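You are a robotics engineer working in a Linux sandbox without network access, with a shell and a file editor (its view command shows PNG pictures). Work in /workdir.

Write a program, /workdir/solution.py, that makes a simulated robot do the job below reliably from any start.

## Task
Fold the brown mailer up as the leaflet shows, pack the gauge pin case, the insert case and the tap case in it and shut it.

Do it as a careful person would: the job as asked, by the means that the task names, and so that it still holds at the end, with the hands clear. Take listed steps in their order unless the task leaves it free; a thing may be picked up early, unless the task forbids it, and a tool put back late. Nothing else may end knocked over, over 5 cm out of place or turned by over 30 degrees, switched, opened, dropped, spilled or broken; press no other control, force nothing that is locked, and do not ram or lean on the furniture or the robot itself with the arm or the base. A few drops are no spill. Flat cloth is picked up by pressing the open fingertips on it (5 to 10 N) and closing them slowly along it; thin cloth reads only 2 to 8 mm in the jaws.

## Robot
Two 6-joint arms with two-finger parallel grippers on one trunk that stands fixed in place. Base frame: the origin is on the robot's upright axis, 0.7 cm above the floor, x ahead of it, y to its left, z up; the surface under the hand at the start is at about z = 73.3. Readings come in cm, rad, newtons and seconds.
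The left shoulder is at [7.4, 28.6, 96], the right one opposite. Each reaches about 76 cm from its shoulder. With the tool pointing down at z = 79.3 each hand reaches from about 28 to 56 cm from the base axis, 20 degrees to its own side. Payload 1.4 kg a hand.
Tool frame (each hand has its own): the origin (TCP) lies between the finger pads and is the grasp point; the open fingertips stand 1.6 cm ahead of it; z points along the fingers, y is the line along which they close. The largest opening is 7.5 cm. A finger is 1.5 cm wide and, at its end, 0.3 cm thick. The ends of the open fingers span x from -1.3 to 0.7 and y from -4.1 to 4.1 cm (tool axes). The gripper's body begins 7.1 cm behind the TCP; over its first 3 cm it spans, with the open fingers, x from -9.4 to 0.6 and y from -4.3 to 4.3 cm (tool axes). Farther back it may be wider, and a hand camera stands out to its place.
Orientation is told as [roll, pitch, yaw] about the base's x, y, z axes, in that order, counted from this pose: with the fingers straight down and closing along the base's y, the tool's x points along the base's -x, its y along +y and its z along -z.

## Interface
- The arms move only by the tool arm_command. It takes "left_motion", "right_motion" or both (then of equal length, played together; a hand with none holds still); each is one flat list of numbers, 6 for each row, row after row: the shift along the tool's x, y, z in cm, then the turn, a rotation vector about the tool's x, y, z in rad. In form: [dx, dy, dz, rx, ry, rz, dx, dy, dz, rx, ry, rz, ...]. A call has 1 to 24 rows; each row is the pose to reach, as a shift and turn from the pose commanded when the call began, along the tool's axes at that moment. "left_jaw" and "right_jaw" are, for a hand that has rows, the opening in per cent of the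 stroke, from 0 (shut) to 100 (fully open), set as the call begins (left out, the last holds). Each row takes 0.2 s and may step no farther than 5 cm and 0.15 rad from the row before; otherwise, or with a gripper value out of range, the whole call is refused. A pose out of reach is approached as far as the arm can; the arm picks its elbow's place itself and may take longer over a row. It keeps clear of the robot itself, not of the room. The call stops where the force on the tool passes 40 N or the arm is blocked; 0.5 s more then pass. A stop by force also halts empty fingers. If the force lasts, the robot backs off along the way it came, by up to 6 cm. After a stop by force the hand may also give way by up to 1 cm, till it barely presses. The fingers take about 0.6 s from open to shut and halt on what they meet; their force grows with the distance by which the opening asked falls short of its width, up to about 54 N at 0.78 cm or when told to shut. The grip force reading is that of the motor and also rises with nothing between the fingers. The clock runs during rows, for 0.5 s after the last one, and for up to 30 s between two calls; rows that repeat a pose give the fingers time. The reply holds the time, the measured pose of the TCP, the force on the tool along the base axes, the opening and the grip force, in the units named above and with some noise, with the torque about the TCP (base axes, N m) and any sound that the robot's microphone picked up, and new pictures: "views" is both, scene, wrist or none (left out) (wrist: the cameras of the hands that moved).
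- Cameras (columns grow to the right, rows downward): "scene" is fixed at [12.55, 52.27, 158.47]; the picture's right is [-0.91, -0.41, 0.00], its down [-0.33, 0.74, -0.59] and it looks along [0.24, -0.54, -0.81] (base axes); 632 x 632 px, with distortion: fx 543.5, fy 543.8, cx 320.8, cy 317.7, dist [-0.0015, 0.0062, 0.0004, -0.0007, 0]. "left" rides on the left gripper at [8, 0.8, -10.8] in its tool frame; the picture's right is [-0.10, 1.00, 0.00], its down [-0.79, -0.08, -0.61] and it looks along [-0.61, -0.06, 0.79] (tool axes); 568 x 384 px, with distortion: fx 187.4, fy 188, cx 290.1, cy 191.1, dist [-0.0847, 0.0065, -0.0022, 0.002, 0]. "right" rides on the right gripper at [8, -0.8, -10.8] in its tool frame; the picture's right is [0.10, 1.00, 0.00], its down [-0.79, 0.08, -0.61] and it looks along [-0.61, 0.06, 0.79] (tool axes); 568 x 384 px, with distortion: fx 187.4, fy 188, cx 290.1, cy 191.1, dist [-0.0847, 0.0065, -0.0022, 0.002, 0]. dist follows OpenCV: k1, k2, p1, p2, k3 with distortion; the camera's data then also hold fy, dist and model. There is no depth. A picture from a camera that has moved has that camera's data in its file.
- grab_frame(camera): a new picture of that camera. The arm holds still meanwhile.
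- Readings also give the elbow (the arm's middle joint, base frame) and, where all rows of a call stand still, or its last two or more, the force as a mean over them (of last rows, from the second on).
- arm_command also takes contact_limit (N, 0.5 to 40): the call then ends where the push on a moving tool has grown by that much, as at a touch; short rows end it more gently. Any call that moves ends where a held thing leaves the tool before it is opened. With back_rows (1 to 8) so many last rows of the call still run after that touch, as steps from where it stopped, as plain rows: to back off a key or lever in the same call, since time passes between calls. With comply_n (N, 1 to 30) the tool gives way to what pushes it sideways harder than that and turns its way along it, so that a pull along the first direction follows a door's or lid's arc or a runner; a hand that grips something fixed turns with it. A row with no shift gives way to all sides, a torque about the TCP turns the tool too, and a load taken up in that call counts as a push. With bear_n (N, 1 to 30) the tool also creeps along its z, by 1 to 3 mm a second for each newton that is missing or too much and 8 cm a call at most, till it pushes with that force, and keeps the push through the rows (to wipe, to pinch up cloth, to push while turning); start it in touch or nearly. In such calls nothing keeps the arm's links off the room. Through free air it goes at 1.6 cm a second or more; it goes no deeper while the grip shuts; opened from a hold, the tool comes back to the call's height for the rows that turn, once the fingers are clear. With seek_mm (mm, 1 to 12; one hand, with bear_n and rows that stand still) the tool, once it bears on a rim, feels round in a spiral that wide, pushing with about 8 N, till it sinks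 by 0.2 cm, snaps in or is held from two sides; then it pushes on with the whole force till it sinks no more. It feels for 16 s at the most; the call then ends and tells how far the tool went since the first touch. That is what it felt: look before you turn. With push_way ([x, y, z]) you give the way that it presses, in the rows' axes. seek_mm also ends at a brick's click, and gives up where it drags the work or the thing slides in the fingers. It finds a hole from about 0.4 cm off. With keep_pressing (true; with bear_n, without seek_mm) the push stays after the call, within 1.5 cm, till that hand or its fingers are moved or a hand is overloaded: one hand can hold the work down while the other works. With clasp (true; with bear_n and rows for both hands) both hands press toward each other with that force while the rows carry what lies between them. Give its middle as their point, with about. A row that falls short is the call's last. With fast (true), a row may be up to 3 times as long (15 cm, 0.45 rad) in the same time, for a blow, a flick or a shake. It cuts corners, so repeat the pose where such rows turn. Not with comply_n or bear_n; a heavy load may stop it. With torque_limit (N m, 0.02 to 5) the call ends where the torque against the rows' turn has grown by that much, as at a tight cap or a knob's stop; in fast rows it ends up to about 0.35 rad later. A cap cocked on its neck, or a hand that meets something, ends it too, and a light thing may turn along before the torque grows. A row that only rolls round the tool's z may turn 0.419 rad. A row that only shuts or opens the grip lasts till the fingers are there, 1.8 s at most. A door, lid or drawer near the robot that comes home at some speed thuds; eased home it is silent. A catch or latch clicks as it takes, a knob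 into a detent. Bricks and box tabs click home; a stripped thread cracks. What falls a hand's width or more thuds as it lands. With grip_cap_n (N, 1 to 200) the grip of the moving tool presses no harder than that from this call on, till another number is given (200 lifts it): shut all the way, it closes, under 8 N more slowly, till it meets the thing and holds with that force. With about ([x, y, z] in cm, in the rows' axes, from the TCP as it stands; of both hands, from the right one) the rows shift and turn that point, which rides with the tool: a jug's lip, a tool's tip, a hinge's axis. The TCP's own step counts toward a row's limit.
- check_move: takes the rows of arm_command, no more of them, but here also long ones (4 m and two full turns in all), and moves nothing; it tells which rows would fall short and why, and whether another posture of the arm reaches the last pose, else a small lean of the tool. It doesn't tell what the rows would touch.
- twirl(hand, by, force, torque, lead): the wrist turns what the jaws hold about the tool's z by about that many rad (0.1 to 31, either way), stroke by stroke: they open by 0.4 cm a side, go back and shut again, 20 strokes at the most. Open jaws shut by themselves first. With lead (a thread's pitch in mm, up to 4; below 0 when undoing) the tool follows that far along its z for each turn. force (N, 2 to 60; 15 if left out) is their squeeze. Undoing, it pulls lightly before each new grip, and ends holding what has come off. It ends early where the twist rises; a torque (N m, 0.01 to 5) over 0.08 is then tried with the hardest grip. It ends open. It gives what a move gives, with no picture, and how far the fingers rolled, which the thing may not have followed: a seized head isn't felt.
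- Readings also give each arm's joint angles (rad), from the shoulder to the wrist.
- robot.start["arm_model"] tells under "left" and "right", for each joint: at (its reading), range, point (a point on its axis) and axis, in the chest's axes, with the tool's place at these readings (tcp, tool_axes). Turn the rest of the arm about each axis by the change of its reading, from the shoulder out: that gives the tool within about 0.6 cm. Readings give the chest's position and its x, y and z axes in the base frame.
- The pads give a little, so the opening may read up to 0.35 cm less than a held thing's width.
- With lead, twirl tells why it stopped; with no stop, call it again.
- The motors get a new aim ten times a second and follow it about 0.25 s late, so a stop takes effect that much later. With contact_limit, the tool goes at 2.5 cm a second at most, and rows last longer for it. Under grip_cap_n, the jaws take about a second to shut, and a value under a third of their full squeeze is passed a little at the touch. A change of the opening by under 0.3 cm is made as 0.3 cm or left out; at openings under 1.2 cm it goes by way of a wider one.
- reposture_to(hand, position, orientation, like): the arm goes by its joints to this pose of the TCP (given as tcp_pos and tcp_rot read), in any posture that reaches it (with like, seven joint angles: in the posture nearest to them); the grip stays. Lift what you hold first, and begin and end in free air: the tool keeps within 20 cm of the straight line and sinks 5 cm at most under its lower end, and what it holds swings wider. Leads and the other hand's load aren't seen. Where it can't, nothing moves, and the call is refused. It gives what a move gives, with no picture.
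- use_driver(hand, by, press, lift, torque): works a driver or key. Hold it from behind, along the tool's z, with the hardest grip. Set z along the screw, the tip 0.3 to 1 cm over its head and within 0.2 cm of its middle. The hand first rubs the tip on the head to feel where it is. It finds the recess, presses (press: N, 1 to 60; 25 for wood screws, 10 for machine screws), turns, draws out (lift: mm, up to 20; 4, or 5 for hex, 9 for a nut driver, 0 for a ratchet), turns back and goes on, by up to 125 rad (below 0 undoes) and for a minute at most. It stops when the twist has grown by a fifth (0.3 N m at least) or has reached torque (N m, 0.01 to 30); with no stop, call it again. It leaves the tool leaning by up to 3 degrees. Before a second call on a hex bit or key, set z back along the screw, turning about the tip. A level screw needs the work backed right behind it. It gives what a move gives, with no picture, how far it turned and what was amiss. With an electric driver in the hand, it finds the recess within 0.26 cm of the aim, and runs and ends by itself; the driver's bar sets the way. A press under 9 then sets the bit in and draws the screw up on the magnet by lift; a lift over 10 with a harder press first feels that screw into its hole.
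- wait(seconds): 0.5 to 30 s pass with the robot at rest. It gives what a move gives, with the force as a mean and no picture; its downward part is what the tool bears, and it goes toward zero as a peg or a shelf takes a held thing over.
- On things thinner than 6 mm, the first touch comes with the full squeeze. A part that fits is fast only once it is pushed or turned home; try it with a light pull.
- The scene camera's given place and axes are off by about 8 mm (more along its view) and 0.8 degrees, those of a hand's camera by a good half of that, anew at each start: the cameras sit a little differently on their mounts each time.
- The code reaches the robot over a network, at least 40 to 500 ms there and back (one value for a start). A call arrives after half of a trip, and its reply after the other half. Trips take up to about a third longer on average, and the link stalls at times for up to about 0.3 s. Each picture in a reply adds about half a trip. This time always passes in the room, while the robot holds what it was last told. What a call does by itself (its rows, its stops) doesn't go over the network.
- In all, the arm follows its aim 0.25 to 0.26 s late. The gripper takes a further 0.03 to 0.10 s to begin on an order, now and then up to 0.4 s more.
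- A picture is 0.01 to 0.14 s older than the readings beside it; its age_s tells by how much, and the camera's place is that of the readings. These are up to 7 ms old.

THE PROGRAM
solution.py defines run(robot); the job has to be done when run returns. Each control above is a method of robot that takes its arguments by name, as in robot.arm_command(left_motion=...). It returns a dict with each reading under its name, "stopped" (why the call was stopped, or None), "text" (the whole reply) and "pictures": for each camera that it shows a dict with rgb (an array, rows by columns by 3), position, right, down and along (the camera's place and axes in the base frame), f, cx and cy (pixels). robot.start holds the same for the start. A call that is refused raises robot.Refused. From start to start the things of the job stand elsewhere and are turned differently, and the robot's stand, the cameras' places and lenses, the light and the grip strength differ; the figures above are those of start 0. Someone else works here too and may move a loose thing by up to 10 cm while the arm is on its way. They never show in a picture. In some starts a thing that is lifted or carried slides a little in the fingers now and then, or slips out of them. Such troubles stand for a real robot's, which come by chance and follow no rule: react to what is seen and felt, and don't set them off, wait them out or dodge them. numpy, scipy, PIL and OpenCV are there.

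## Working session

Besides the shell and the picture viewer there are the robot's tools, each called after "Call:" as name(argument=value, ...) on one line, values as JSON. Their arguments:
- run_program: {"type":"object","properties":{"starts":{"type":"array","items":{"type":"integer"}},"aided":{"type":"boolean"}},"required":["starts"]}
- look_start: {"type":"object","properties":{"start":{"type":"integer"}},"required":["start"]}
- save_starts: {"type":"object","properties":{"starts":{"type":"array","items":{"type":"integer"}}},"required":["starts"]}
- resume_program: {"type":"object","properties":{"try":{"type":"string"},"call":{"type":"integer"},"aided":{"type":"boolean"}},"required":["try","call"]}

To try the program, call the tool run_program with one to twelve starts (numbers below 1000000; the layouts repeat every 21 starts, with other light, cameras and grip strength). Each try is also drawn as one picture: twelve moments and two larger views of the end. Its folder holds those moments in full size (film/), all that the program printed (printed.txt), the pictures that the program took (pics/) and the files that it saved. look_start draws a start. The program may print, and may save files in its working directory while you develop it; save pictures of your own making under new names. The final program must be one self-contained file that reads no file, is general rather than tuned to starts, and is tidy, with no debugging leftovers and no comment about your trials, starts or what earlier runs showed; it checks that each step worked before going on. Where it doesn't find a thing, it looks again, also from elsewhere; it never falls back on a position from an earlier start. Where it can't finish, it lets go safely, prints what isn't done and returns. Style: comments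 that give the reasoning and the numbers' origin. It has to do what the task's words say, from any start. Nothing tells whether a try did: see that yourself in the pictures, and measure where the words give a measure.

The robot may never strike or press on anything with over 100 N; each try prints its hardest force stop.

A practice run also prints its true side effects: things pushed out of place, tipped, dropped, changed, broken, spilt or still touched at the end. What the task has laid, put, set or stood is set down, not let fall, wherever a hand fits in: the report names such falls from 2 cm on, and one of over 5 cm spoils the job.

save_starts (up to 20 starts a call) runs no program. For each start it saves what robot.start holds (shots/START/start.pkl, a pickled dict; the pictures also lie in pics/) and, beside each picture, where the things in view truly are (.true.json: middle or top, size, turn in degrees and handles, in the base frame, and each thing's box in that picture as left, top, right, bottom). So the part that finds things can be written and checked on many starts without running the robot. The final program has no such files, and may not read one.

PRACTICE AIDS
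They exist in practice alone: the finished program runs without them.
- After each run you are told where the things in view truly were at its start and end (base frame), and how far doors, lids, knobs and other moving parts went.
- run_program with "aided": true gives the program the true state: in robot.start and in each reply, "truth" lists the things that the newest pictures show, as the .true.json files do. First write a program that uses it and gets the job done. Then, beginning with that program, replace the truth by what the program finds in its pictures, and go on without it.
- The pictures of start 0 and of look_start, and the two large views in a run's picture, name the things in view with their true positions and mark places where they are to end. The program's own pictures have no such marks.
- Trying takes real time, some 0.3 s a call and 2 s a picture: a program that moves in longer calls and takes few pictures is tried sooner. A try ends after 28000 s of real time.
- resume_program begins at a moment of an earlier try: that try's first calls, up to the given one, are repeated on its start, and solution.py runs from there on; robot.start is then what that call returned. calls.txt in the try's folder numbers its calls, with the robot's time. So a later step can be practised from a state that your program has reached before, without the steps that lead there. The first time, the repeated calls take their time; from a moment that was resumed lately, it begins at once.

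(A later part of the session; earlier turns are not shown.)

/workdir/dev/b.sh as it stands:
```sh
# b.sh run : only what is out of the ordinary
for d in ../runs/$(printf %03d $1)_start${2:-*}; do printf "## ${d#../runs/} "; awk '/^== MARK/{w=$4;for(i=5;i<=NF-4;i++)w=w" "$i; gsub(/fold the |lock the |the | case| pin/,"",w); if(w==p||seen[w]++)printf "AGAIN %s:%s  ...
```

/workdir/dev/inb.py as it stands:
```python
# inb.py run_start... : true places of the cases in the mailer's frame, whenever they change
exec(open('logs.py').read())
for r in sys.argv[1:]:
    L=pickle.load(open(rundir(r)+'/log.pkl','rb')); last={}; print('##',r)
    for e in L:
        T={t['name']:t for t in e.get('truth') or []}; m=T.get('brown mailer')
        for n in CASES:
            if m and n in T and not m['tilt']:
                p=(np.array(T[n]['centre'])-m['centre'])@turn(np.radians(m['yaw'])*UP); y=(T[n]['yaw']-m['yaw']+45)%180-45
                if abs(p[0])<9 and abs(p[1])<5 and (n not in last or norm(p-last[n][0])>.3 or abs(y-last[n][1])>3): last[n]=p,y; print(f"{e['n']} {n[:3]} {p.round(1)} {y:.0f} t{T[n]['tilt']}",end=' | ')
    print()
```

```bash
cd /workdir/dev; sh b.sh 64 | cut -c1-200; python3 inb.py 64_113 64_114 64_116 64_117 64_118 64_119 64_120 64_121; cat ../src/i_lid.py; tail -22 ../runs/064_start117/out.txt | cut -c1-220
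```

```text
## 064_start113 
  !! 543 stopped in row 4 (right hand): the held thing left the tool; the commanded pose i DONE  carry 7 drag 1 pick 5
## 064_start114  DONE  carry 6 drag 1 pick 5
## 064_start116 
  !! 525 stopped in row 4 (right hand): the held thing left the tool; the commanded pose i
  !! 899 stopped in row 15 (right hand): the held thing left the tool; the commanded pose  DONE  carry 10 pick 5 fetch 1
## 064_start117 AGAIN 74:pry front wall up |  DONE  carry 8 pick 5
## 064_start118 
  !! 445 stopped in row 4 (left hand): the held thing left the tool; the commanded pose is
  !! 500 stopped in row 5 (right hand): the held thing left the tool; the commanded pose i DONE  carry 8 drag 1 pick 5
## 064_start119 
  !! 451 stopped in row 4 (left hand): the held thing left the tool; the commanded pose is
  !! 639 stopped in row 5 (right hand): the held thing left the tool; the commanded pose i
  (606) pack the tap case: the right hand was stopped <pack, pick_up, follow]  DONE  carry 5 drag 4 pick 4
## 064_start120 AGAIN 87:pry front wall up | 
  !! 513 stopped in row 5 (left hand): the held thing left the tool; the commanded pose is DONE  carry 7 drag 1 pick 5 shove 1
## 064_start121 AGAIN 74:pry front wall up | AGAIN 301:left front ear | 
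  !! 567 stopped in row 4 (right hand): the held thing left the tool; the commanded pose i DONE  carry 8 drag 1 pick 4
## 64_113
579 gau [ 4.5 -0.3  8.9] 90 t13 | 580 gau [4.3 0.  9. ] 90 t13 | 581 gau [4.1 0.2 8.9] 89 t12 | 582 gau [ 4.5 -0.1  8.5] 89 t13 | 583 gau [4.4 0.  8.8] 89 t13 | 584 gau [5.5 0.2 1.8] 89 t13 | 585 gau [5.5 0.3 1.5] 89 t13 | 586 gau [5.5 0.3 1. ] 90 t0 | 640 ins [-3.1  1.1  9.1] 0 t13 | 645 ins [-2.4  1.7  2.2] -2 t14 | 646 ins [-2.4  1.9  2. ] -1 t13 | 647 ins [-2.4  2.   1.7] -1 t14 | 648 ins [-2.4  2.1  1. ] -1 t0 | 698 tap [-2.7 -2.2  8.8] -1 t7 | 699 tap [-2.5 -2.3  8.5] -1 t8 | 701 tap [-2.9 -2.2  8.4] -1 t7 | 703 tap [-2.3 -2.6  1.2] 0 t8 | 751 tap [-2.2 -2.6  0.9] 1 t0 | 
## 64_114
508 gau [4.1 0.7 8.8] 91 t13 | 511 gau [4.1 0.8 9.2] 91 t13 | 513 gau [5.4 0.8 1.9] 91 t13 | 514 gau [4.9 1.3 1.6] 91 t12 | 515 gau [5.  1.4 1. ] 91 t0 | 567 ins [-3.   1.1  9.3] 0 t13 | 570 ins [-3.2  0.9  8.6] 0 t12 | 571 ins [-2.8  1.1  9.1] 0 t12 | 572 ins [-2.1  2.1  2.1] -1 t13 | 573 ins [-2.   2.   1.5] -1 t13 | 574 ins [-2.   2.1  1. ] -1 t0 | 628 tap [-3.8 -1.9  9. ] 0 t8 | 629 tap [-3.3 -2.1  8.9] -1 t8 | 630 tap [-2.2 -2.5  1.3] -1 t9 | 634 tap [-2.4 -2.4  1. ] 0 t0 | 680 gau [5.4 1.3 1. ] 91 t0 | 
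## 64_116
561 gau [4.3 0.1 9.1] 90 t14 | 563 gau [4.1 0.3 9.2] 91 t13 | 564 gau [4.4 0.1 9. ] 91 t14 | 566 gau [5.3 0.3 2. ] 90 t14 | 567 gau [5.2 0.3 1.6] 91 t14 | 568 gau [5.3 0.4 1. ] 90 t0 | 623 ins [-3.2  0.6  9.1] 1 t13 | 624 ins [-3.5  0.5  8.9] 1 t13 | 626 ins [-2.8  1.9  2. ] 1 t14 | 627 ins [-2.8  1.9  1.4] 1 t14 | 628 ins [-2.8  1.9  1. ] 1 t0 | 685 tap [-3.3 -2.1  9.6] 0 t7 | 687 tap [-2.9 -2.3  9. ] 0 t7 | 690 tap [-2.2 -2.4  1.2] 0 t7 | 693 tap [-2.1 -2.4  1.8] 0 t7 | 694 tap [-2.1 -2.4  1.1] 0 t7 | 
## 64_117
563 gau [4.4 0.1 8.9] 90 t13 | 564 gau [4.2 0.4 9.3] 91 t13 | 566 gau [5.5 0.3 1.8] 90 t13 | 567 gau [5.3 0.5 2.2] 90 t13 | 568 gau [5.2 0.7 1.5] 91 t12 | 569 gau [5.2 0.7 1. ] 91 t0 | 612 ins [-2.9  0.8  9.5] 0 t14 | 614 ins [-2.2  2.3  2.4] 0 t14 | 615 ins [-2.2  2.3  1.5] -1 t14 | 616 ins [-2.1  2.1  1. ] 0 t0 | 666 tap [-3.3 -2.2  9.5] 2 t7 | 667 tap [-3.2 -2.1  9.2] 1 t7 | 670 tap [-2.3 -2.6  1.3] 2 t7 | 672 tap [-2.4 -2.6  1.7] 2 t7 | 673 tap [-2.6 -2.5  1.1] 2 t7 | 860 ins [-2.2  2.5  1. ] 0 t0 | 
## 64_118
553 gau [ 3.9 -0.6  9.5] 91 t13 | 555 gau [ 4.3 -0.5  9.1] 91 t14 | 556 gau [ 4.  -0.2  9.4] 91 t13 | 558 gau [ 5.5 -0.3  1.9] 90 t14 | 559 gau [ 5.2 -0.1  2.3] 91 t13 | 560 gau [ 5.3 -0.1  1.5] 91 t13 | 561 gau [ 5.5 -0.2  1. ] 91 t0 | 614 ins [-3.2  1.3  9.3] 0 t15 | 617 ins [-2.2  2.2  2.3] -1 t15 | 618 ins [-2.   2.3  1.5] -1 t15 | 619 ins [-2.1  2.2  1. ] 0 t0 | 668 tap [-3.2 -1.8  9.4] 0 t6 | 669 tap [-2.8 -2.   9.3] -1 t7 | 670 tap [-2.8 -2.2  9. ] 0 t7 | 673 tap [-2.  -2.5  1.2] 0 t7 | 674 tap [-2.1 -2.5  1.6] 0 t7 | 675 tap [-2.8 -2.   2.5] 0 t7 | 676 tap [-2.4 -2.2  1.9] 0 t7 | 677 tap [-2.2 -2.2  1.1] 0 t7 | 
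## 64_119
531 gau [4.2 0.  9.3] 89 t12 | 533 gau [4.1 0.3 9.3] 90 t13 | 534 gau [5.4 0.1 1.9] 90 t13 | 535 gau [5.1 0.3 2.2] 90 t13 | 536 gau [5.4 0.1 1.9] 90 t13 | 538 gau [5.3 0.3 2.2] 90 t13 | 539 gau [5.3 0.4 1.5] 90 t13 | 540 gau [5.4 0.4 1. ] 90 t0 | 593 ins [-2.8  1.2  9.4] 0 t14 | 595 ins [-1.9  2.1  2.4] -1 t14 | 597 ins [-2.2  2.2  1.4] 0 t13 | 598 ins [-2.1  2.1  1. ] 0 t0 | 668 tap [-3.2 -2.3  9.4] 0 t7 | 669 tap [-2.9 -2.3  9.2] -1 t7 | 672 tap [-2.1 -2.5  1.2] -1 t8 | 674 tap [-2.  -2.6  1.6] 0 t8 | 675 tap [-2.3 -2.5  1.9] 0 t8 | 676 tap [-2.5 -2.4  1.2] 0 t8 | 697 tap [-2.7 -2.2  1. ] -1 t0 | 
## 64_120
597 gau [4.2 0.1 9.3] 91 t13 | 599 gau [ 5.8 -0.4  1.5] 91 t14 | 600 gau [5.  0.5 2.4] 91 t13 | 601 gau [ 5.6 -0.   2. ] 91 t14 | 602 gau [5.5 0.2 2.2] 90 t13 | 603 gau [5.5 0.3 1.5] 90 t13 | 604 gau [5.6 0.4 1. ] 89 t0 | 657 ins [-2.9  1.2  9.5] 0 t13 | 658 ins [-1.8  2.3  2.5] 1 t13 | 659 ins [-2.6  2.   2. ] 1 t13 | 661 ins [-2.4  2.3  2.1] 1 t13 | 662 ins [-2.2  2.4  1.9] 1 t13 | 663 ins [-2.1  2.2  0.9] 2 t0 | 715 tap [-2.6 -2.3  8.9] 0 t7 | 716 tap [-2.2 -2.5  8.6] 0 t8 | 718 tap [-2.5 -2.5  8.5] 0 t8 | 719 tap [-2.6 -2.2  8.5] 0 t7 | 720 tap [-2.2 -2.5  1.1] 0 t7 | 721 tap [-1.8 -2.6  1.1] 0 t7 | 725 tap [-2.1 -2.6  0.9] 0 t0 | 888 gau [5.6 0.9 1. ] 92 t0 | 890 gau [5.  1.1 1. ] 93 t0 | 
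## 64_121
602 gau [4.4 0.3 9.1] 91 t13 | 604 gau [5.5 0.3 1.7] 90 t14 | 605 gau [5.3 0.5 2.2] 91 t13 | 606 gau [5.3 0.4 1.4] 91 t13 | 607 gau [5.4 0.4 1. ] 91 t0 | 658 ins [-3.   0.9  9.7] 0 t13 | 660 ins [-2.2  2.3  2.5] 0 t14 | 661 ins [-2.5  2.   1.5] 0 t14 | 662 ins [-2.4  2.1  0.9] -1 t0 | 714 tap [-3.1 -2.6  8.8] 0 t8 | 715 tap [-3.  -2.6  8.5] 0 t8 | 719 tap [-2.7 -2.6  1.4] 0 t8 | 720 tap [-2.4 -2.6  1.3] 0 t8 | 724 tap [-2.6 -2.4  0.9] 0 t0 | 749 ins [-2.5  2.4  0.9] 0 t0 | 


# ------------------------------------------------------------------ the lid

TUCK = "tuck flap"
# The flap is either free or held by the front wall.
LID_STATES = [{"lid": lid, TUCK: tuck} for lid in range(-5, 92, 4) for tuck in (48, 66, 179 - lid) if tuck < 112]


def wring(cell, side, keys):
    """Pinches card at the second key, folds it, and lets it come back by the last four."""
    follow(cell, side, keys[1:2])
    cell.settle(side, within=0.3)
    pinch(cell, side)
    follow(cell, side, keys[2:-4], 6)
    cell.wait(DWELL); hand(cell,side,'top'); snap(cell,'top',side,OTHER[side],'scene')
    follow(cell, side, keys[-4:-1], 7)
    withdraw(cell, side, 4.5, keys[-1].opening)
    expect_rest(cell, keys[-5].mailer)


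def wing_keys(mailer, side, lean, top=160):
    """Pinches a wing from above and turns it against the lid. The hand presses the mailer onto the
    bench the harder the farther it turns, so that the mailer does not turn along."""
    name, s = side + " lid wing", SIDE[side]
    fingers = vec(s * sind(lean), -cosd(lean), 0)

    def key(angle, opening, back=0.0, press=0.0):
        shape = mailer.bent({name: angle, TUCK: mailer.angles[TUCK] - np.interp(angle, (115, top), (0, 35))})
        pose = shape.pose(vec(-12.3 * s, 17.5, 0) - back * fingers, fingers, (-s, 0, 0), panel=name)
        lever = mailer.point((-np.interp(angle, (0, 90, top), (10, 6.5, 4)) * s, HALF_DEPTH, 0)) - pose.p
        return Key(Pose(pose.p, pose.R, -press * UP, np.cross(lever, -press * UP)), opening, shape)

    # The wrist cannot follow a wing that is bent back; the jaws go astride it as if it were not.
    start = max(mailer.angles[name], 0)
    bent_back = mailer.point((-12.3 * s, 17.5, 0), name) - key(start, 0).pose.p
    keys = [Key(shifted(key(start, 0, back).pose, bent_back), 3.2, mailer) for back in (4, 0)]
    keys += [key(angle, 0.3, press=np.interp(angle, (40, 90, 130), (3, 6, 12))) for angle in np.linspace(start, top, 9)[1:]]
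    return keys + [key(130, 0.3), key(100, 0.3), key(94, 2.2), key(94, 2.2, 4)]


def wing_ways(side):
    return sided_ways(wing_keys, side, lean=(42,))


def fold_wing(cell, side):
    way = arrange(cell, wing_ways(side)); print('  wing',way.side,way.make.keywords)
    stand_by(cell, OTHER[side], way.make(cell.mailer))
    wring(cell, side, approach(cell, way, side + " lid wing"))
    cell.tracker.assume({"lid": cell.mailer.angles["lid"], TUCK: -5}, 6)
    look(cell, anywhere(side + " lid wing", -20, 120), shift=2); tell(cell,f'{cell.match:.2f}')


def tuck_keys(mailer, side, slant, sway, held):
    """Pinches the flap from the side and turns it forward, while the lid sways back. It is to rest
    well short of square: only then does it press on the front wall and keep the lid shut."""
    s, lid, tuck = SIDE[side], mailer.angles["lid"], mailer.angles[TUCK]
    fingers = vec(s * cosd(slant), -sind(slant), 0)

    def key(lid, tuck, opening, back=0.0):
        shape = mailer.bent({"lid": lid, TUCK: tuck})
        tip = vec(-4.1 * s, PANELS[TUCK].crease + 2.9, 0) - back * fingers   # so the fingers pass the wing
        return Key(shape.pose(tip, fingers, (0, -1, 0), panel=TUCK), opening, shape)

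    keys = [key(lid, tuck, 3.0, 5), key(lid, tuck, 3.0)]
    keys += [key(*angles, 0.3) for angles in np.linspace((lid, tuck), (-sway, 123), 6)[1:]]
    return with_hold(keys + [key(-20, 85, 0.3), key(10, 61, 0.3), key(-6, 68, 2.6), key(-6, 68, 2.6, 5)], mailer, held)


def tuck_ways():
    return [way for side in SIDE for way in sided_ways(tuck_keys, side, sway=(38, 48), slant=(48, 56), held=holds(side))]


def fold_tuck(cell):
    way = arrange(cell, tuck_ways(), lid_ways()); print('  tuck',way.make.keywords)
    wring(cell, way.side, approach(cell, take_hold(cell, way)))
    let_go(cell, OTHER[way.side])
    cell.tracker.assume({"lid": -6}, 6)
    look(cell, anywhere(TUCK, 0, 100), anywhere(way.side + " lid wing", 69, 96), shift=1.5); tell(cell,f'{cell.match:.2f}')


def nudge_keys(mailer, side, slant, camera):
    """A folded wing that has been brushed stays where it was left. Under 85 degrees it lands on
    the side wall, so a fingertip pushes it well in, from where it springs back to square."""
    name, s = side + " lid wing", SIDE[side]
    R = mailer.R @ axes((s * cosd(slant), 0, -sind(slant)), (0, 0, camera))
    return [Key(Pose(mailer.bent({name: angle}).point((-12.5 * s, 17.8, 0), name), R), 0,
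                mailer.bent({name: max(angle, 90)})) for angle in (40, 80, 120, 80, 40)]


def nudge_wing(cell, side):
    way = arrange(cell, sided_ways(nudge_keys, side, slant=(35, 50), camera=(1, -1))); print('  nudge',way.make.keywords)
    stand_by(cell, OTHER[side], way.make(cell.mailer))
    follow(cell, side, approach(cell, way)[1:])
    cell.tracker.assume({side + " lid wing": 89})


def lid_keys(mailer, camera, lean, firm, tucked=118):
    """One fingertip on the flap draws the lid forward. The other lands on the lid, and the jaws bend the
    flap till its edge passes inside the front wall (104 degrees at least). That finger then shuts the lid."""
    crease, start = PANELS[TUCK].crease, (mailer.angles["lid"], mailer.angles[TUCK])

    def key(shape, tip, finger, tilt, opening, press=0.0, inward=0.0):
        """The tip is that of the front finger (-1) or of the back one (1); they point `tilt` to the back."""
        lid = shape.angles["lid"]
        push = inward * vec(0, sind(lid), -cosd(lid)) - press * vec(0, cosd(lid), sind(lid))
        fingers = cosd(lean) * vec(0, sind(tilt), -cosd(tilt)) - vec(camera * sind(lean), 0, 0)
        middle = tip - finger * opening / 2 * vec(0, cosd(tilt), sind(tilt)) - 0.5 * abs(sind(lean)) * fingers
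        return Key(mailer.pose(middle, fingers, (camera, 0, 0), push), opening, shape)

    def touches(lid, tuck):
        shape = mailer.bent({"lid": lid, TUCK: tuck})
        points = [shape.point((0, crease + along, -HALF_CARD), panel) for along, panel in ((3.5, TUCK), (-3.5, "lid"))]
        return shape, *((points - mailer.p) @ mailer.R)

    def astride(lid, tuck, press=0.0, inward=0.0, lift=0.0):
        shape, front, back = touches(lid, tuck)
        return key(shape, front + lift * UP, -1, max(lid + tuck / 2 - 90, -5), norm(back - front), press, inward)

    def on_lid(lid, tilt, opening, press=0.0):
        shape, _, back = touches(lid, 180 - lid)
        return key(shape, back, 1, tilt, opening, press)

    # Without a firm push toward the hinge, the jaws would squeeze the corner out instead of bending it.
    keys = [astride(*start, lift=3)] + [astride(*values) for values in np.linspace((*start, 0, 0), (30, 92, 2, 0.6 * firm), 4)]
    keys += [astride(32, 105, 2, firm)] + [astride(33, tucked, 2, firm)] * 4
    keys += [astride(45, tucked, 2, 2), astride(57, tucked, 2, 1), astride(75, tucked, 3)]
    keys += [on_lid(79, 25, 4.2, 4), on_lid(83, 10, 4.9, 4), on_lid(86, 0, 5.8, 5), on_lid(90, 0, 5.8, 9)]
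    return keys + [keys[-1]._replace(pose=shifted(keys[-1].pose, 4 * UP))]


def lid_ways(firm=3.5):
    return ways(lid_keys, lean=(0, 20, -20), camera=(1, -1), firm=[firm])


def shut_lid(cell):
    for attempt in range(4 * (cell.mailer.angles["lid"] < 15)):
        arrange(cell, lid_ways())
        if not tidy(cell):
            break
    for side in SIDE:
        if cell.mailer.angles["lid"] < 35 and (cell.failures % 2 or cell.mailer.angles[side + " lid wing"] < 85):
            with suppress(Trouble):
                nudge_wing(cell, side)
    way = arrange(cell, lid_ways(3.5 + 0.5 * cell.failures)); print('  lid',way.side,way.make.keywords)
    side = way.side
    stand_by(cell, OTHER[side], way.make(cell.mailer))
    keys = approach(cell, way)
    work_jaws(cell, side, keys[1:-7]); snap(cell,'squeezed',OTHER[side],'scene')
    # Half shut, the lid has hardly taken a set yet. A hand that is off its course by now tells
    # that a wing has caught or that the flap has slipped.
    if norm(((cell.pose(side).p - keys[-8].pose.p) @ cell.mailer.R)[1:]) > 1 + 0.15 * cell.failures:
        work_jaws(cell, side, keys[4::-1])
        raise Trouble("the lid's flaps would not go in")
    work_jaws(cell, side, keys[-7:-1])
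    cell.wait(DWELL)
    follow(cell, side, keys[-1:])
    cell.tracker.assume({"lid": 90, TUCK: 90}, 3); snap(cell,'up')
    stand_by(cell, side)
    # On a shut mailer so many edges run side by side that the panels' shades tell more than a fit.
    cell.tracker.choose(look(cell, LID_STATES, shift=1.5), LID_STATES); tell(cell,f'{cell.match:.2f}')
  >> 792 carried 0.81 [39.4 -7.6 73.9] -129 | 38.7 -8.3 74.1 -130.0 0 FW=90/91 BW=89/90 RFE=92/90 RBE=89/90? ROW=88/90? RWT=86/88 RIW=94/91 RLW=91/90? LFE=84/90? LBE=89/90? LOW=89/90 LWT=86/86 LIW=94/93 LLW=103/90
  tuck {'side': 'right', 'sway': 48, 'slant': 56, 'held': Grasp(panel='front wall', along=-5.0, slant=45, camera=-1)}
    818 r top at [ 4.1 10.7 14.3] err [-0.   0.1  0.8] [ 1.  1. -0.] F [-1. -1.  6.] T [ -3. -12.  -3.] w 0.21
  >> 828 0.77 [39.8 -7.2 73.9] -129 | 38.9 -8.2 74.1 -129.0 0 FW=90/90 BW=89/91 LID=-5/-6 TF=66/67 RFE=92/90? RBE=89/90? ROW=88/90? RWT=86/88 RIW=94/91 RLW=92/90 LFE=84/90? LBE=89/90? LOW=89/90 LWT=86/87 LIW=95/93 LLW=10
== MARK 828 fold the tuck flap t 1556.8 cpu 64
  inspect left {'height': 25, 'roll': 0}
  in 838  gau [5.2 0.7] 91 ([5.5 0.8] 89) ins [-2.2  2.2] 0 ([-2.1  2.3] -1) tap [-2.6 -2.5] 2 ([-2.5 -2.4] 3)
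  lid right {'lean': 20, 'camera': 1, 'firm': 3.5}
    849 r  at [ 0.2  6.5 18.1] err [ 0.1 -0.1  0.1] [-0. -0. -0.] F [-4.  2.  3.] T [-7. -3.  4.] w 6.01
    850 r  at [ 0.1  3.8 16.6] err [-0.  -0.1 -0.3] [-1. -0. -0.] F [-6.  5.  2.] T [-10.   3.   9.] w 5.71
    851 r  at [ 0.   1.3 14.9] err [-0.  -0.3 -0.3] [-1. -0. -0.] F [-6.  4.  2.] T [-9. -1.  8.] w 5.4
    852 r  at [ 0.2 -0.2 13.2] err [ 0.1 -0.  -0. ] [-0. -0. -0.] F [-3.  3.  3.] T [-6. -4.  5.] w 5.06
    853 r  at [ 0.2  0.  12.4] err [0.1 0.3 0.1] [ 1. -0. -0.] F [ 1. -1.  6.] T [-4. -7.  1.] w 4.47
    854 r  at [ 0.1 -1.4 10.7] err [-0.  -0.2  0. ] [-1.  0. -0.] F [-5.  1.  4.] T [-7. -8.  6.] w 3.72
    855 r  at [ 0.1 -3.1  6.8] err [ 0.1 -0.3  0.1] [-0.  0.  0.] F [-0. -2.  7.] T [-9. -6.  1.] w 3.7
    856 r  at [-0.  -3.3  6.5] err [-0.1 -0.  -0.1] [ 0. -0.  0.] F [-1. -0.  0.] T [24.  7. -0.] w 4.2
    857 r  at [ 0.  -3.3  6.6] err [-0.   0.6 -0.1] [ 2. -1. -0.] F [-2. -0.  0.] T [ 24.   7. -11.] w 4.89
    858 r  at [ 0.1 -3.5  6.2] err [ 0.1  0.9 -0. ] [ 3. -0. -0.] F [-0.  1. 12.] T [ 6.  1. -5.] w 5.82
  >> 864 0.77 [38.9 -7.1 73.9] -129 | 38.1 -7.6 74.1 -129.0 0 FW=90/89 BW=89/91 LID=87/87 TF=66/92 RFE=92/90? RBE=89/90? ROW=88/90 RWT=86/88 RIW=94/91 RLW=90/90 LFE=84/90? LBE=89/90? LOW=89/90 LWT=86/87 LIW=95/93? LLW=10
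== MARK 864 shut the lid t 1647.2 cpu 66
DONE
== MARK 865 end t 1650.9 cpu 66
```

```bash
cd /workdir; for d in runs/064_* runs/063_* runs/062_*; do echo "$d $(grep '^  lid' $d/out.txt | tail -1) $(grep -o 'LID=[0-9/-]*' $d/out.txt | tail -1)"; grep -B4 "MARK.*shut the lid" $d/out.txt | tail -5 | head -3 | tail -2| cut -c1-140; done; grep -n "def work_jaws" -A14 src/g_sides.py
```

```text
runs/064_start113   lid right {'lean': -20, 'camera': -1, 'firm': 3.5} LID=91/91
    881 r  at [ 0.1 -3.3  6.5] err [ 0.1  0.5 -0.2] [ 1. -1. -0.] F [ 0. -3.  3.] T [12.  0.  4.] w 4.88
    882 r  at [ 0.4 -3.9  5.5] err [ 0.3  0.5 -0.7] [ 2. -2.  0.] F [-2. -1.  8.] T [ 9. -1.  4.] w 5.76
runs/064_start114   lid left {'lean': 20, 'camera': -1, 'firm': 3.5} LID=91/91
    827 l  at [ 0.1 -3.5  6.7] err [0.2 0.3 0.1] [ 1. -0. -0.] F [ 0. -0.  0.] T [14. -2.  6.] w 4.92
    828 l  at [-0.1 -3.9  5.9] err [-0.1  0.5 -0.3] [ 2.  0. -0.] F [ 1. -1.  9.] T [19.  5.  6.] w 5.81
runs/064_start116   lid right {'lean': 20, 'camera': 1, 'firm': 3.5} LID=91/91
    902 r  at [ 0.1 -3.5  6.3] err [ 0.1  0.4 -0.3] [ 1. -0.  0.] F [-8. -0.  2.] T [18. -6. -5.] w 4.88
    903 r  at [ 0.2 -3.6  5.7] err [ 0.1  0.8 -0.4] [ 2. -0.  0.] F [ 3. -1. 11.] T [25. -8. -2.] w 5.78
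runs/064_start117   lid right {'lean': 20, 'camera': 1, 'firm': 3.5} LID=87/87
    857 r  at [ 0.  -3.3  6.6] err [-0.   0.6 -0.1] [ 2. -1. -0.] F [-2. -0.  0.] T [ 24.   7. -11.] w 4.89
    858 r  at [ 0.1 -3.5  6.2] err [ 0.1  0.9 -0. ] [ 3. -0. -0.] F [-0.  1. 12.] T [ 6.  1. -5.] w 5.82
runs/064_start118   lid left {'lean': 20, 'camera': -1, 'firm': 3.5} LID=91/89
    866 l  at [ 0.  -3.6  6.6] err [ 0.1  0.3 -0. ] [ 2. -0. -0.] F [-0.  1. -1.] T [23. -5. 11.] w 4.89
    867 l  at [-0.2 -3.7  6.1] err [-0.1  0.7 -0.1] [ 2. -0. -0.] F [ 1. -1. 12.] T [2. 6. 8.] w 5.78
runs/064_start119   lid right {'lean': 20, 'camera': 1, 'firm': 3.5} LID=91/91
    846 r  at [ 0.1 -3.3  6.3] err [ 0.   0.6 -0.3] [ 1. -0. -0.] F [ 2. -3.  2.] T [12. -4. -4.] w 4.9
    847 r  at [ 0.3 -3.7  5.7] err [ 0.2  0.7 -0.4] [ 2. -1.  0.] F [-1.  0. 12.] T [27. -3. -4.] w 5.8
runs/064_start120   lid right {'lean': -20, 'camera': -1, 'firm': 3.5} LID=91/91
    917 r  at [-0.2 -3.4  6.4] err [-0.2  0.5 -0.2] [ 1. -0.  0.] F [-1. -3.  3.] T [12. -2. -3.] w 4.9
    918 r  at [ 0.3 -4.   5.6] err [ 0.2  0.4 -0.6] [ 1. -1.  0.] F [-2. -1.  8.] T [11.  7. -3.] w 5.81
runs/064_start121   lid left {'lean': 20, 'camera': -1, 'firm': 3.5} LID=91/91
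    915 l  at [ 0.  -3.4  6.7] err [0.1 0.5 0.1] [ 0. -0.  1.] F [-1.  1. -1.] T [13. -2.  5.] w 4.94
    916 l  at [-0.1 -3.8  5.9] err [-0.1  0.6 -0.3] [1. 0. 0.] F [ 0. -1. 10.] T [21. 10.  3.] w 5.84
runs/063_start105   lid right {'lean': -20, 'camera': -1, 'firm': 3.5} LID=91/91
    803 r  at [-0.  -4.1  6.4] err [-0.1 -0.2 -0.2] [0. 0. 1.] F [-2. -4.  2.] T [ 9. -3. -3.] w 4.93
    804 r  at [ 0.3 -4.4  5.7] err [ 0.3 -0.  -0.5] [ 1. -1.  0.] F [-1. -3. 10.] T [ 14. -15.  -4.] w 5.81
runs/063_start106   lid right {'lean': 20, 'camera': 1, 'firm': 3.5} LID=91/91
    877 r  at [ 0.2 -3.4  6.6] err [ 0.1  0.4 -0. ] [ 1. -0. -0.] F [ 4. -1.  3.] T [16. -2. -6.] w 5.01
    878 r  at [ 0.3 -3.6  5.8] err [ 0.3  0.8 -0.4] [ 2. -1. -0.] F [-2.  0. 10.] T [22. -7. -5.] w 5.8
runs/063_start107   lid left {'lean': 20, 'camera': -1, 'firm': 3.5} LID=91/91
    962 l  at [-0.1 -3.9  6.7] err [-0.   0.   0.1] [ 0. -0. -0.] F [ 0.  0. -1.] T [11. -6.  6.] w 4.95
    963 l  at [-0.3 -4.2  5.7] err [-0.3  0.2 -0.5] [ 2.  0. -0.] F [-1. -1. 10.] T [25. -6.  8.] w 5.74
runs/063_start111   lid left {'lean': 20, 'camera': -1, 'firm': 3.5} LID=91/90
    956 l  at [-0.  -3.4  6.3] err [ 0.   0.4 -0.4] [ 2. -0.  0.] F [-3.  0.  1.] T [24. -4.  4.] w 4.85
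    957 l  at [-0.2 -3.8  5.9] err [-0.1  0.6 -0.4] [ 2.  0. -0.] F [0. 1. 7.] T [15.  8.  4.] w 5.84
runs/063_start112   lid left {'lean': 20, 'camera': -1, 'firm': 3.5} LID=91/92
    916 l  at [ 0.  -4.2  6.4] err [ 0.1 -0.4 -0.3] [-0. -0. -0.] F [-0. -1.  0.] T [12. -5.  7.] w 4.94
    917 l  at [-0.4 -4.5  5.7] err [-0.4 -0.1 -0.6] [ 1.  1. -1.] F [ 1. -1.  8.] T [20.  6.  7.] w 5.83
runs/063_start113  
runs/063_start114  
runs/063_start115   lid left {'lean': 20, 'camera': -1, 'firm': 3.5} LID=91/91
    854 l  at [-0.  -3.8  6.6] err [ 0.  0. -0.] [ 0. -0.  0.] F [-1. -1. -0.] T [11. -5.  8.] w 4.92
    855 l  at [-0.4 -4.2  5.8] err [-0.4  0.2 -0.5] [ 1.  1. -0.] F [-1. -2. 10.] T [22. 10.  2.] w 5.82
runs/062_start104   lid right {'lean': -20, 'camera': -1, 'firm': 3.5} LID=91/91
    846 r  at [ 0.  -3.   6.5] err [-0.   0.8 -0.1] [ 2. -0. -0.] F [-1. -3.  3.] T [12. -5.  3.] w 4.93
    847 r  at [ 0.4 -3.6  5.6] err [ 0.3  0.8 -0.6] [ 2. -1. -0.] F [-0.  0.  8.] T [22.  1. -6.] w 5.83
runs/062_start105  
runs/062_start107  LID=-9/-11
runs/062_start108   lid right {'lean': -20, 'camera': -1, 'firm': 3.5} LID=91/91
    858 r  at [-0.1 -3.1  6.6] err [-0.2  0.8 -0.1] [ 1. -0. -0.] F [-1. -3.  2.] T [14. -3. -3.] w 4.94
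    859 r  at [ 0.2 -3.5  5.7] err [ 0.1  0.9 -0.5] [ 2. -1. -0.] F [-1.  0.  8.] T [12.  3. -2.] w 5.81
runs/062_start109   lid left {'lean': 20, 'camera': -1, 'firm': 3.5} LID=91/91
    859 l  at [-0.1 -3.4  6.8] err [-0.   0.3  0.1] [ 2. -0. -0.] F [ 0.  1. -0.] T [ 11. -12.   7.] w 4.94
    860 l  at [-0.4 -3.8  5.9] err [-0.3  0.5 -0.4] [ 2.  1. -0.] F [ 3. -1. 11.] T [30. 18. 11.] w 5.83
runs/062_start110   lid right {'lean': -20, 'camera': -1, 'firm': 3.5} LID=91/91
    793 r  at [ 0.1 -3.9  6.3] err [ 0.1 -0.1 -0.4] [ 1. -1.  0.] F [-1. -3.  3.] T [16. -8. -2.] w 4.92
    794 r  at [ 0.4 -4.3  5.7] err [ 0.3  0.1 -0.6] [ 1. -2.  1.] F [-2. -0. 10.] T [20. -8. -0.] w 5.84
runs/062_start112  
runs/062_start114  
170:def work_jaws(cell, side, keys, speed=3.0):
171-    """Follows keys with their openings. The robot stops when card slips in the jaws; here it is meant to."""
172-    for opening, run in itertools.groupby(keys, lambda key: round(key.opening, 2)):
173-        path = [key.pose for key in run]
174-        for attempt in range(4):
175-            if cell.move({side: path + path[-1:] * 2}, speed, {side: opening}, grip_cap_n=200):
176-                break
177-            if "left the tool" not in cell.reply["text"]:
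178-                raise Trouble(f"the {side} hand was stopped")
179-            path = path[np.argmin([apart(pose, cell.pose(side))[0] for pose in path]):]
180-        hand(cell,side); snap(cell,f'grip {cell.reply[side+"_grasp_force"]}',side)
181-
182-
183-def fold_side(cell, side):
184-    if cell.mailer.angles[OTHER[side] + " outer wall"] < 80:
```

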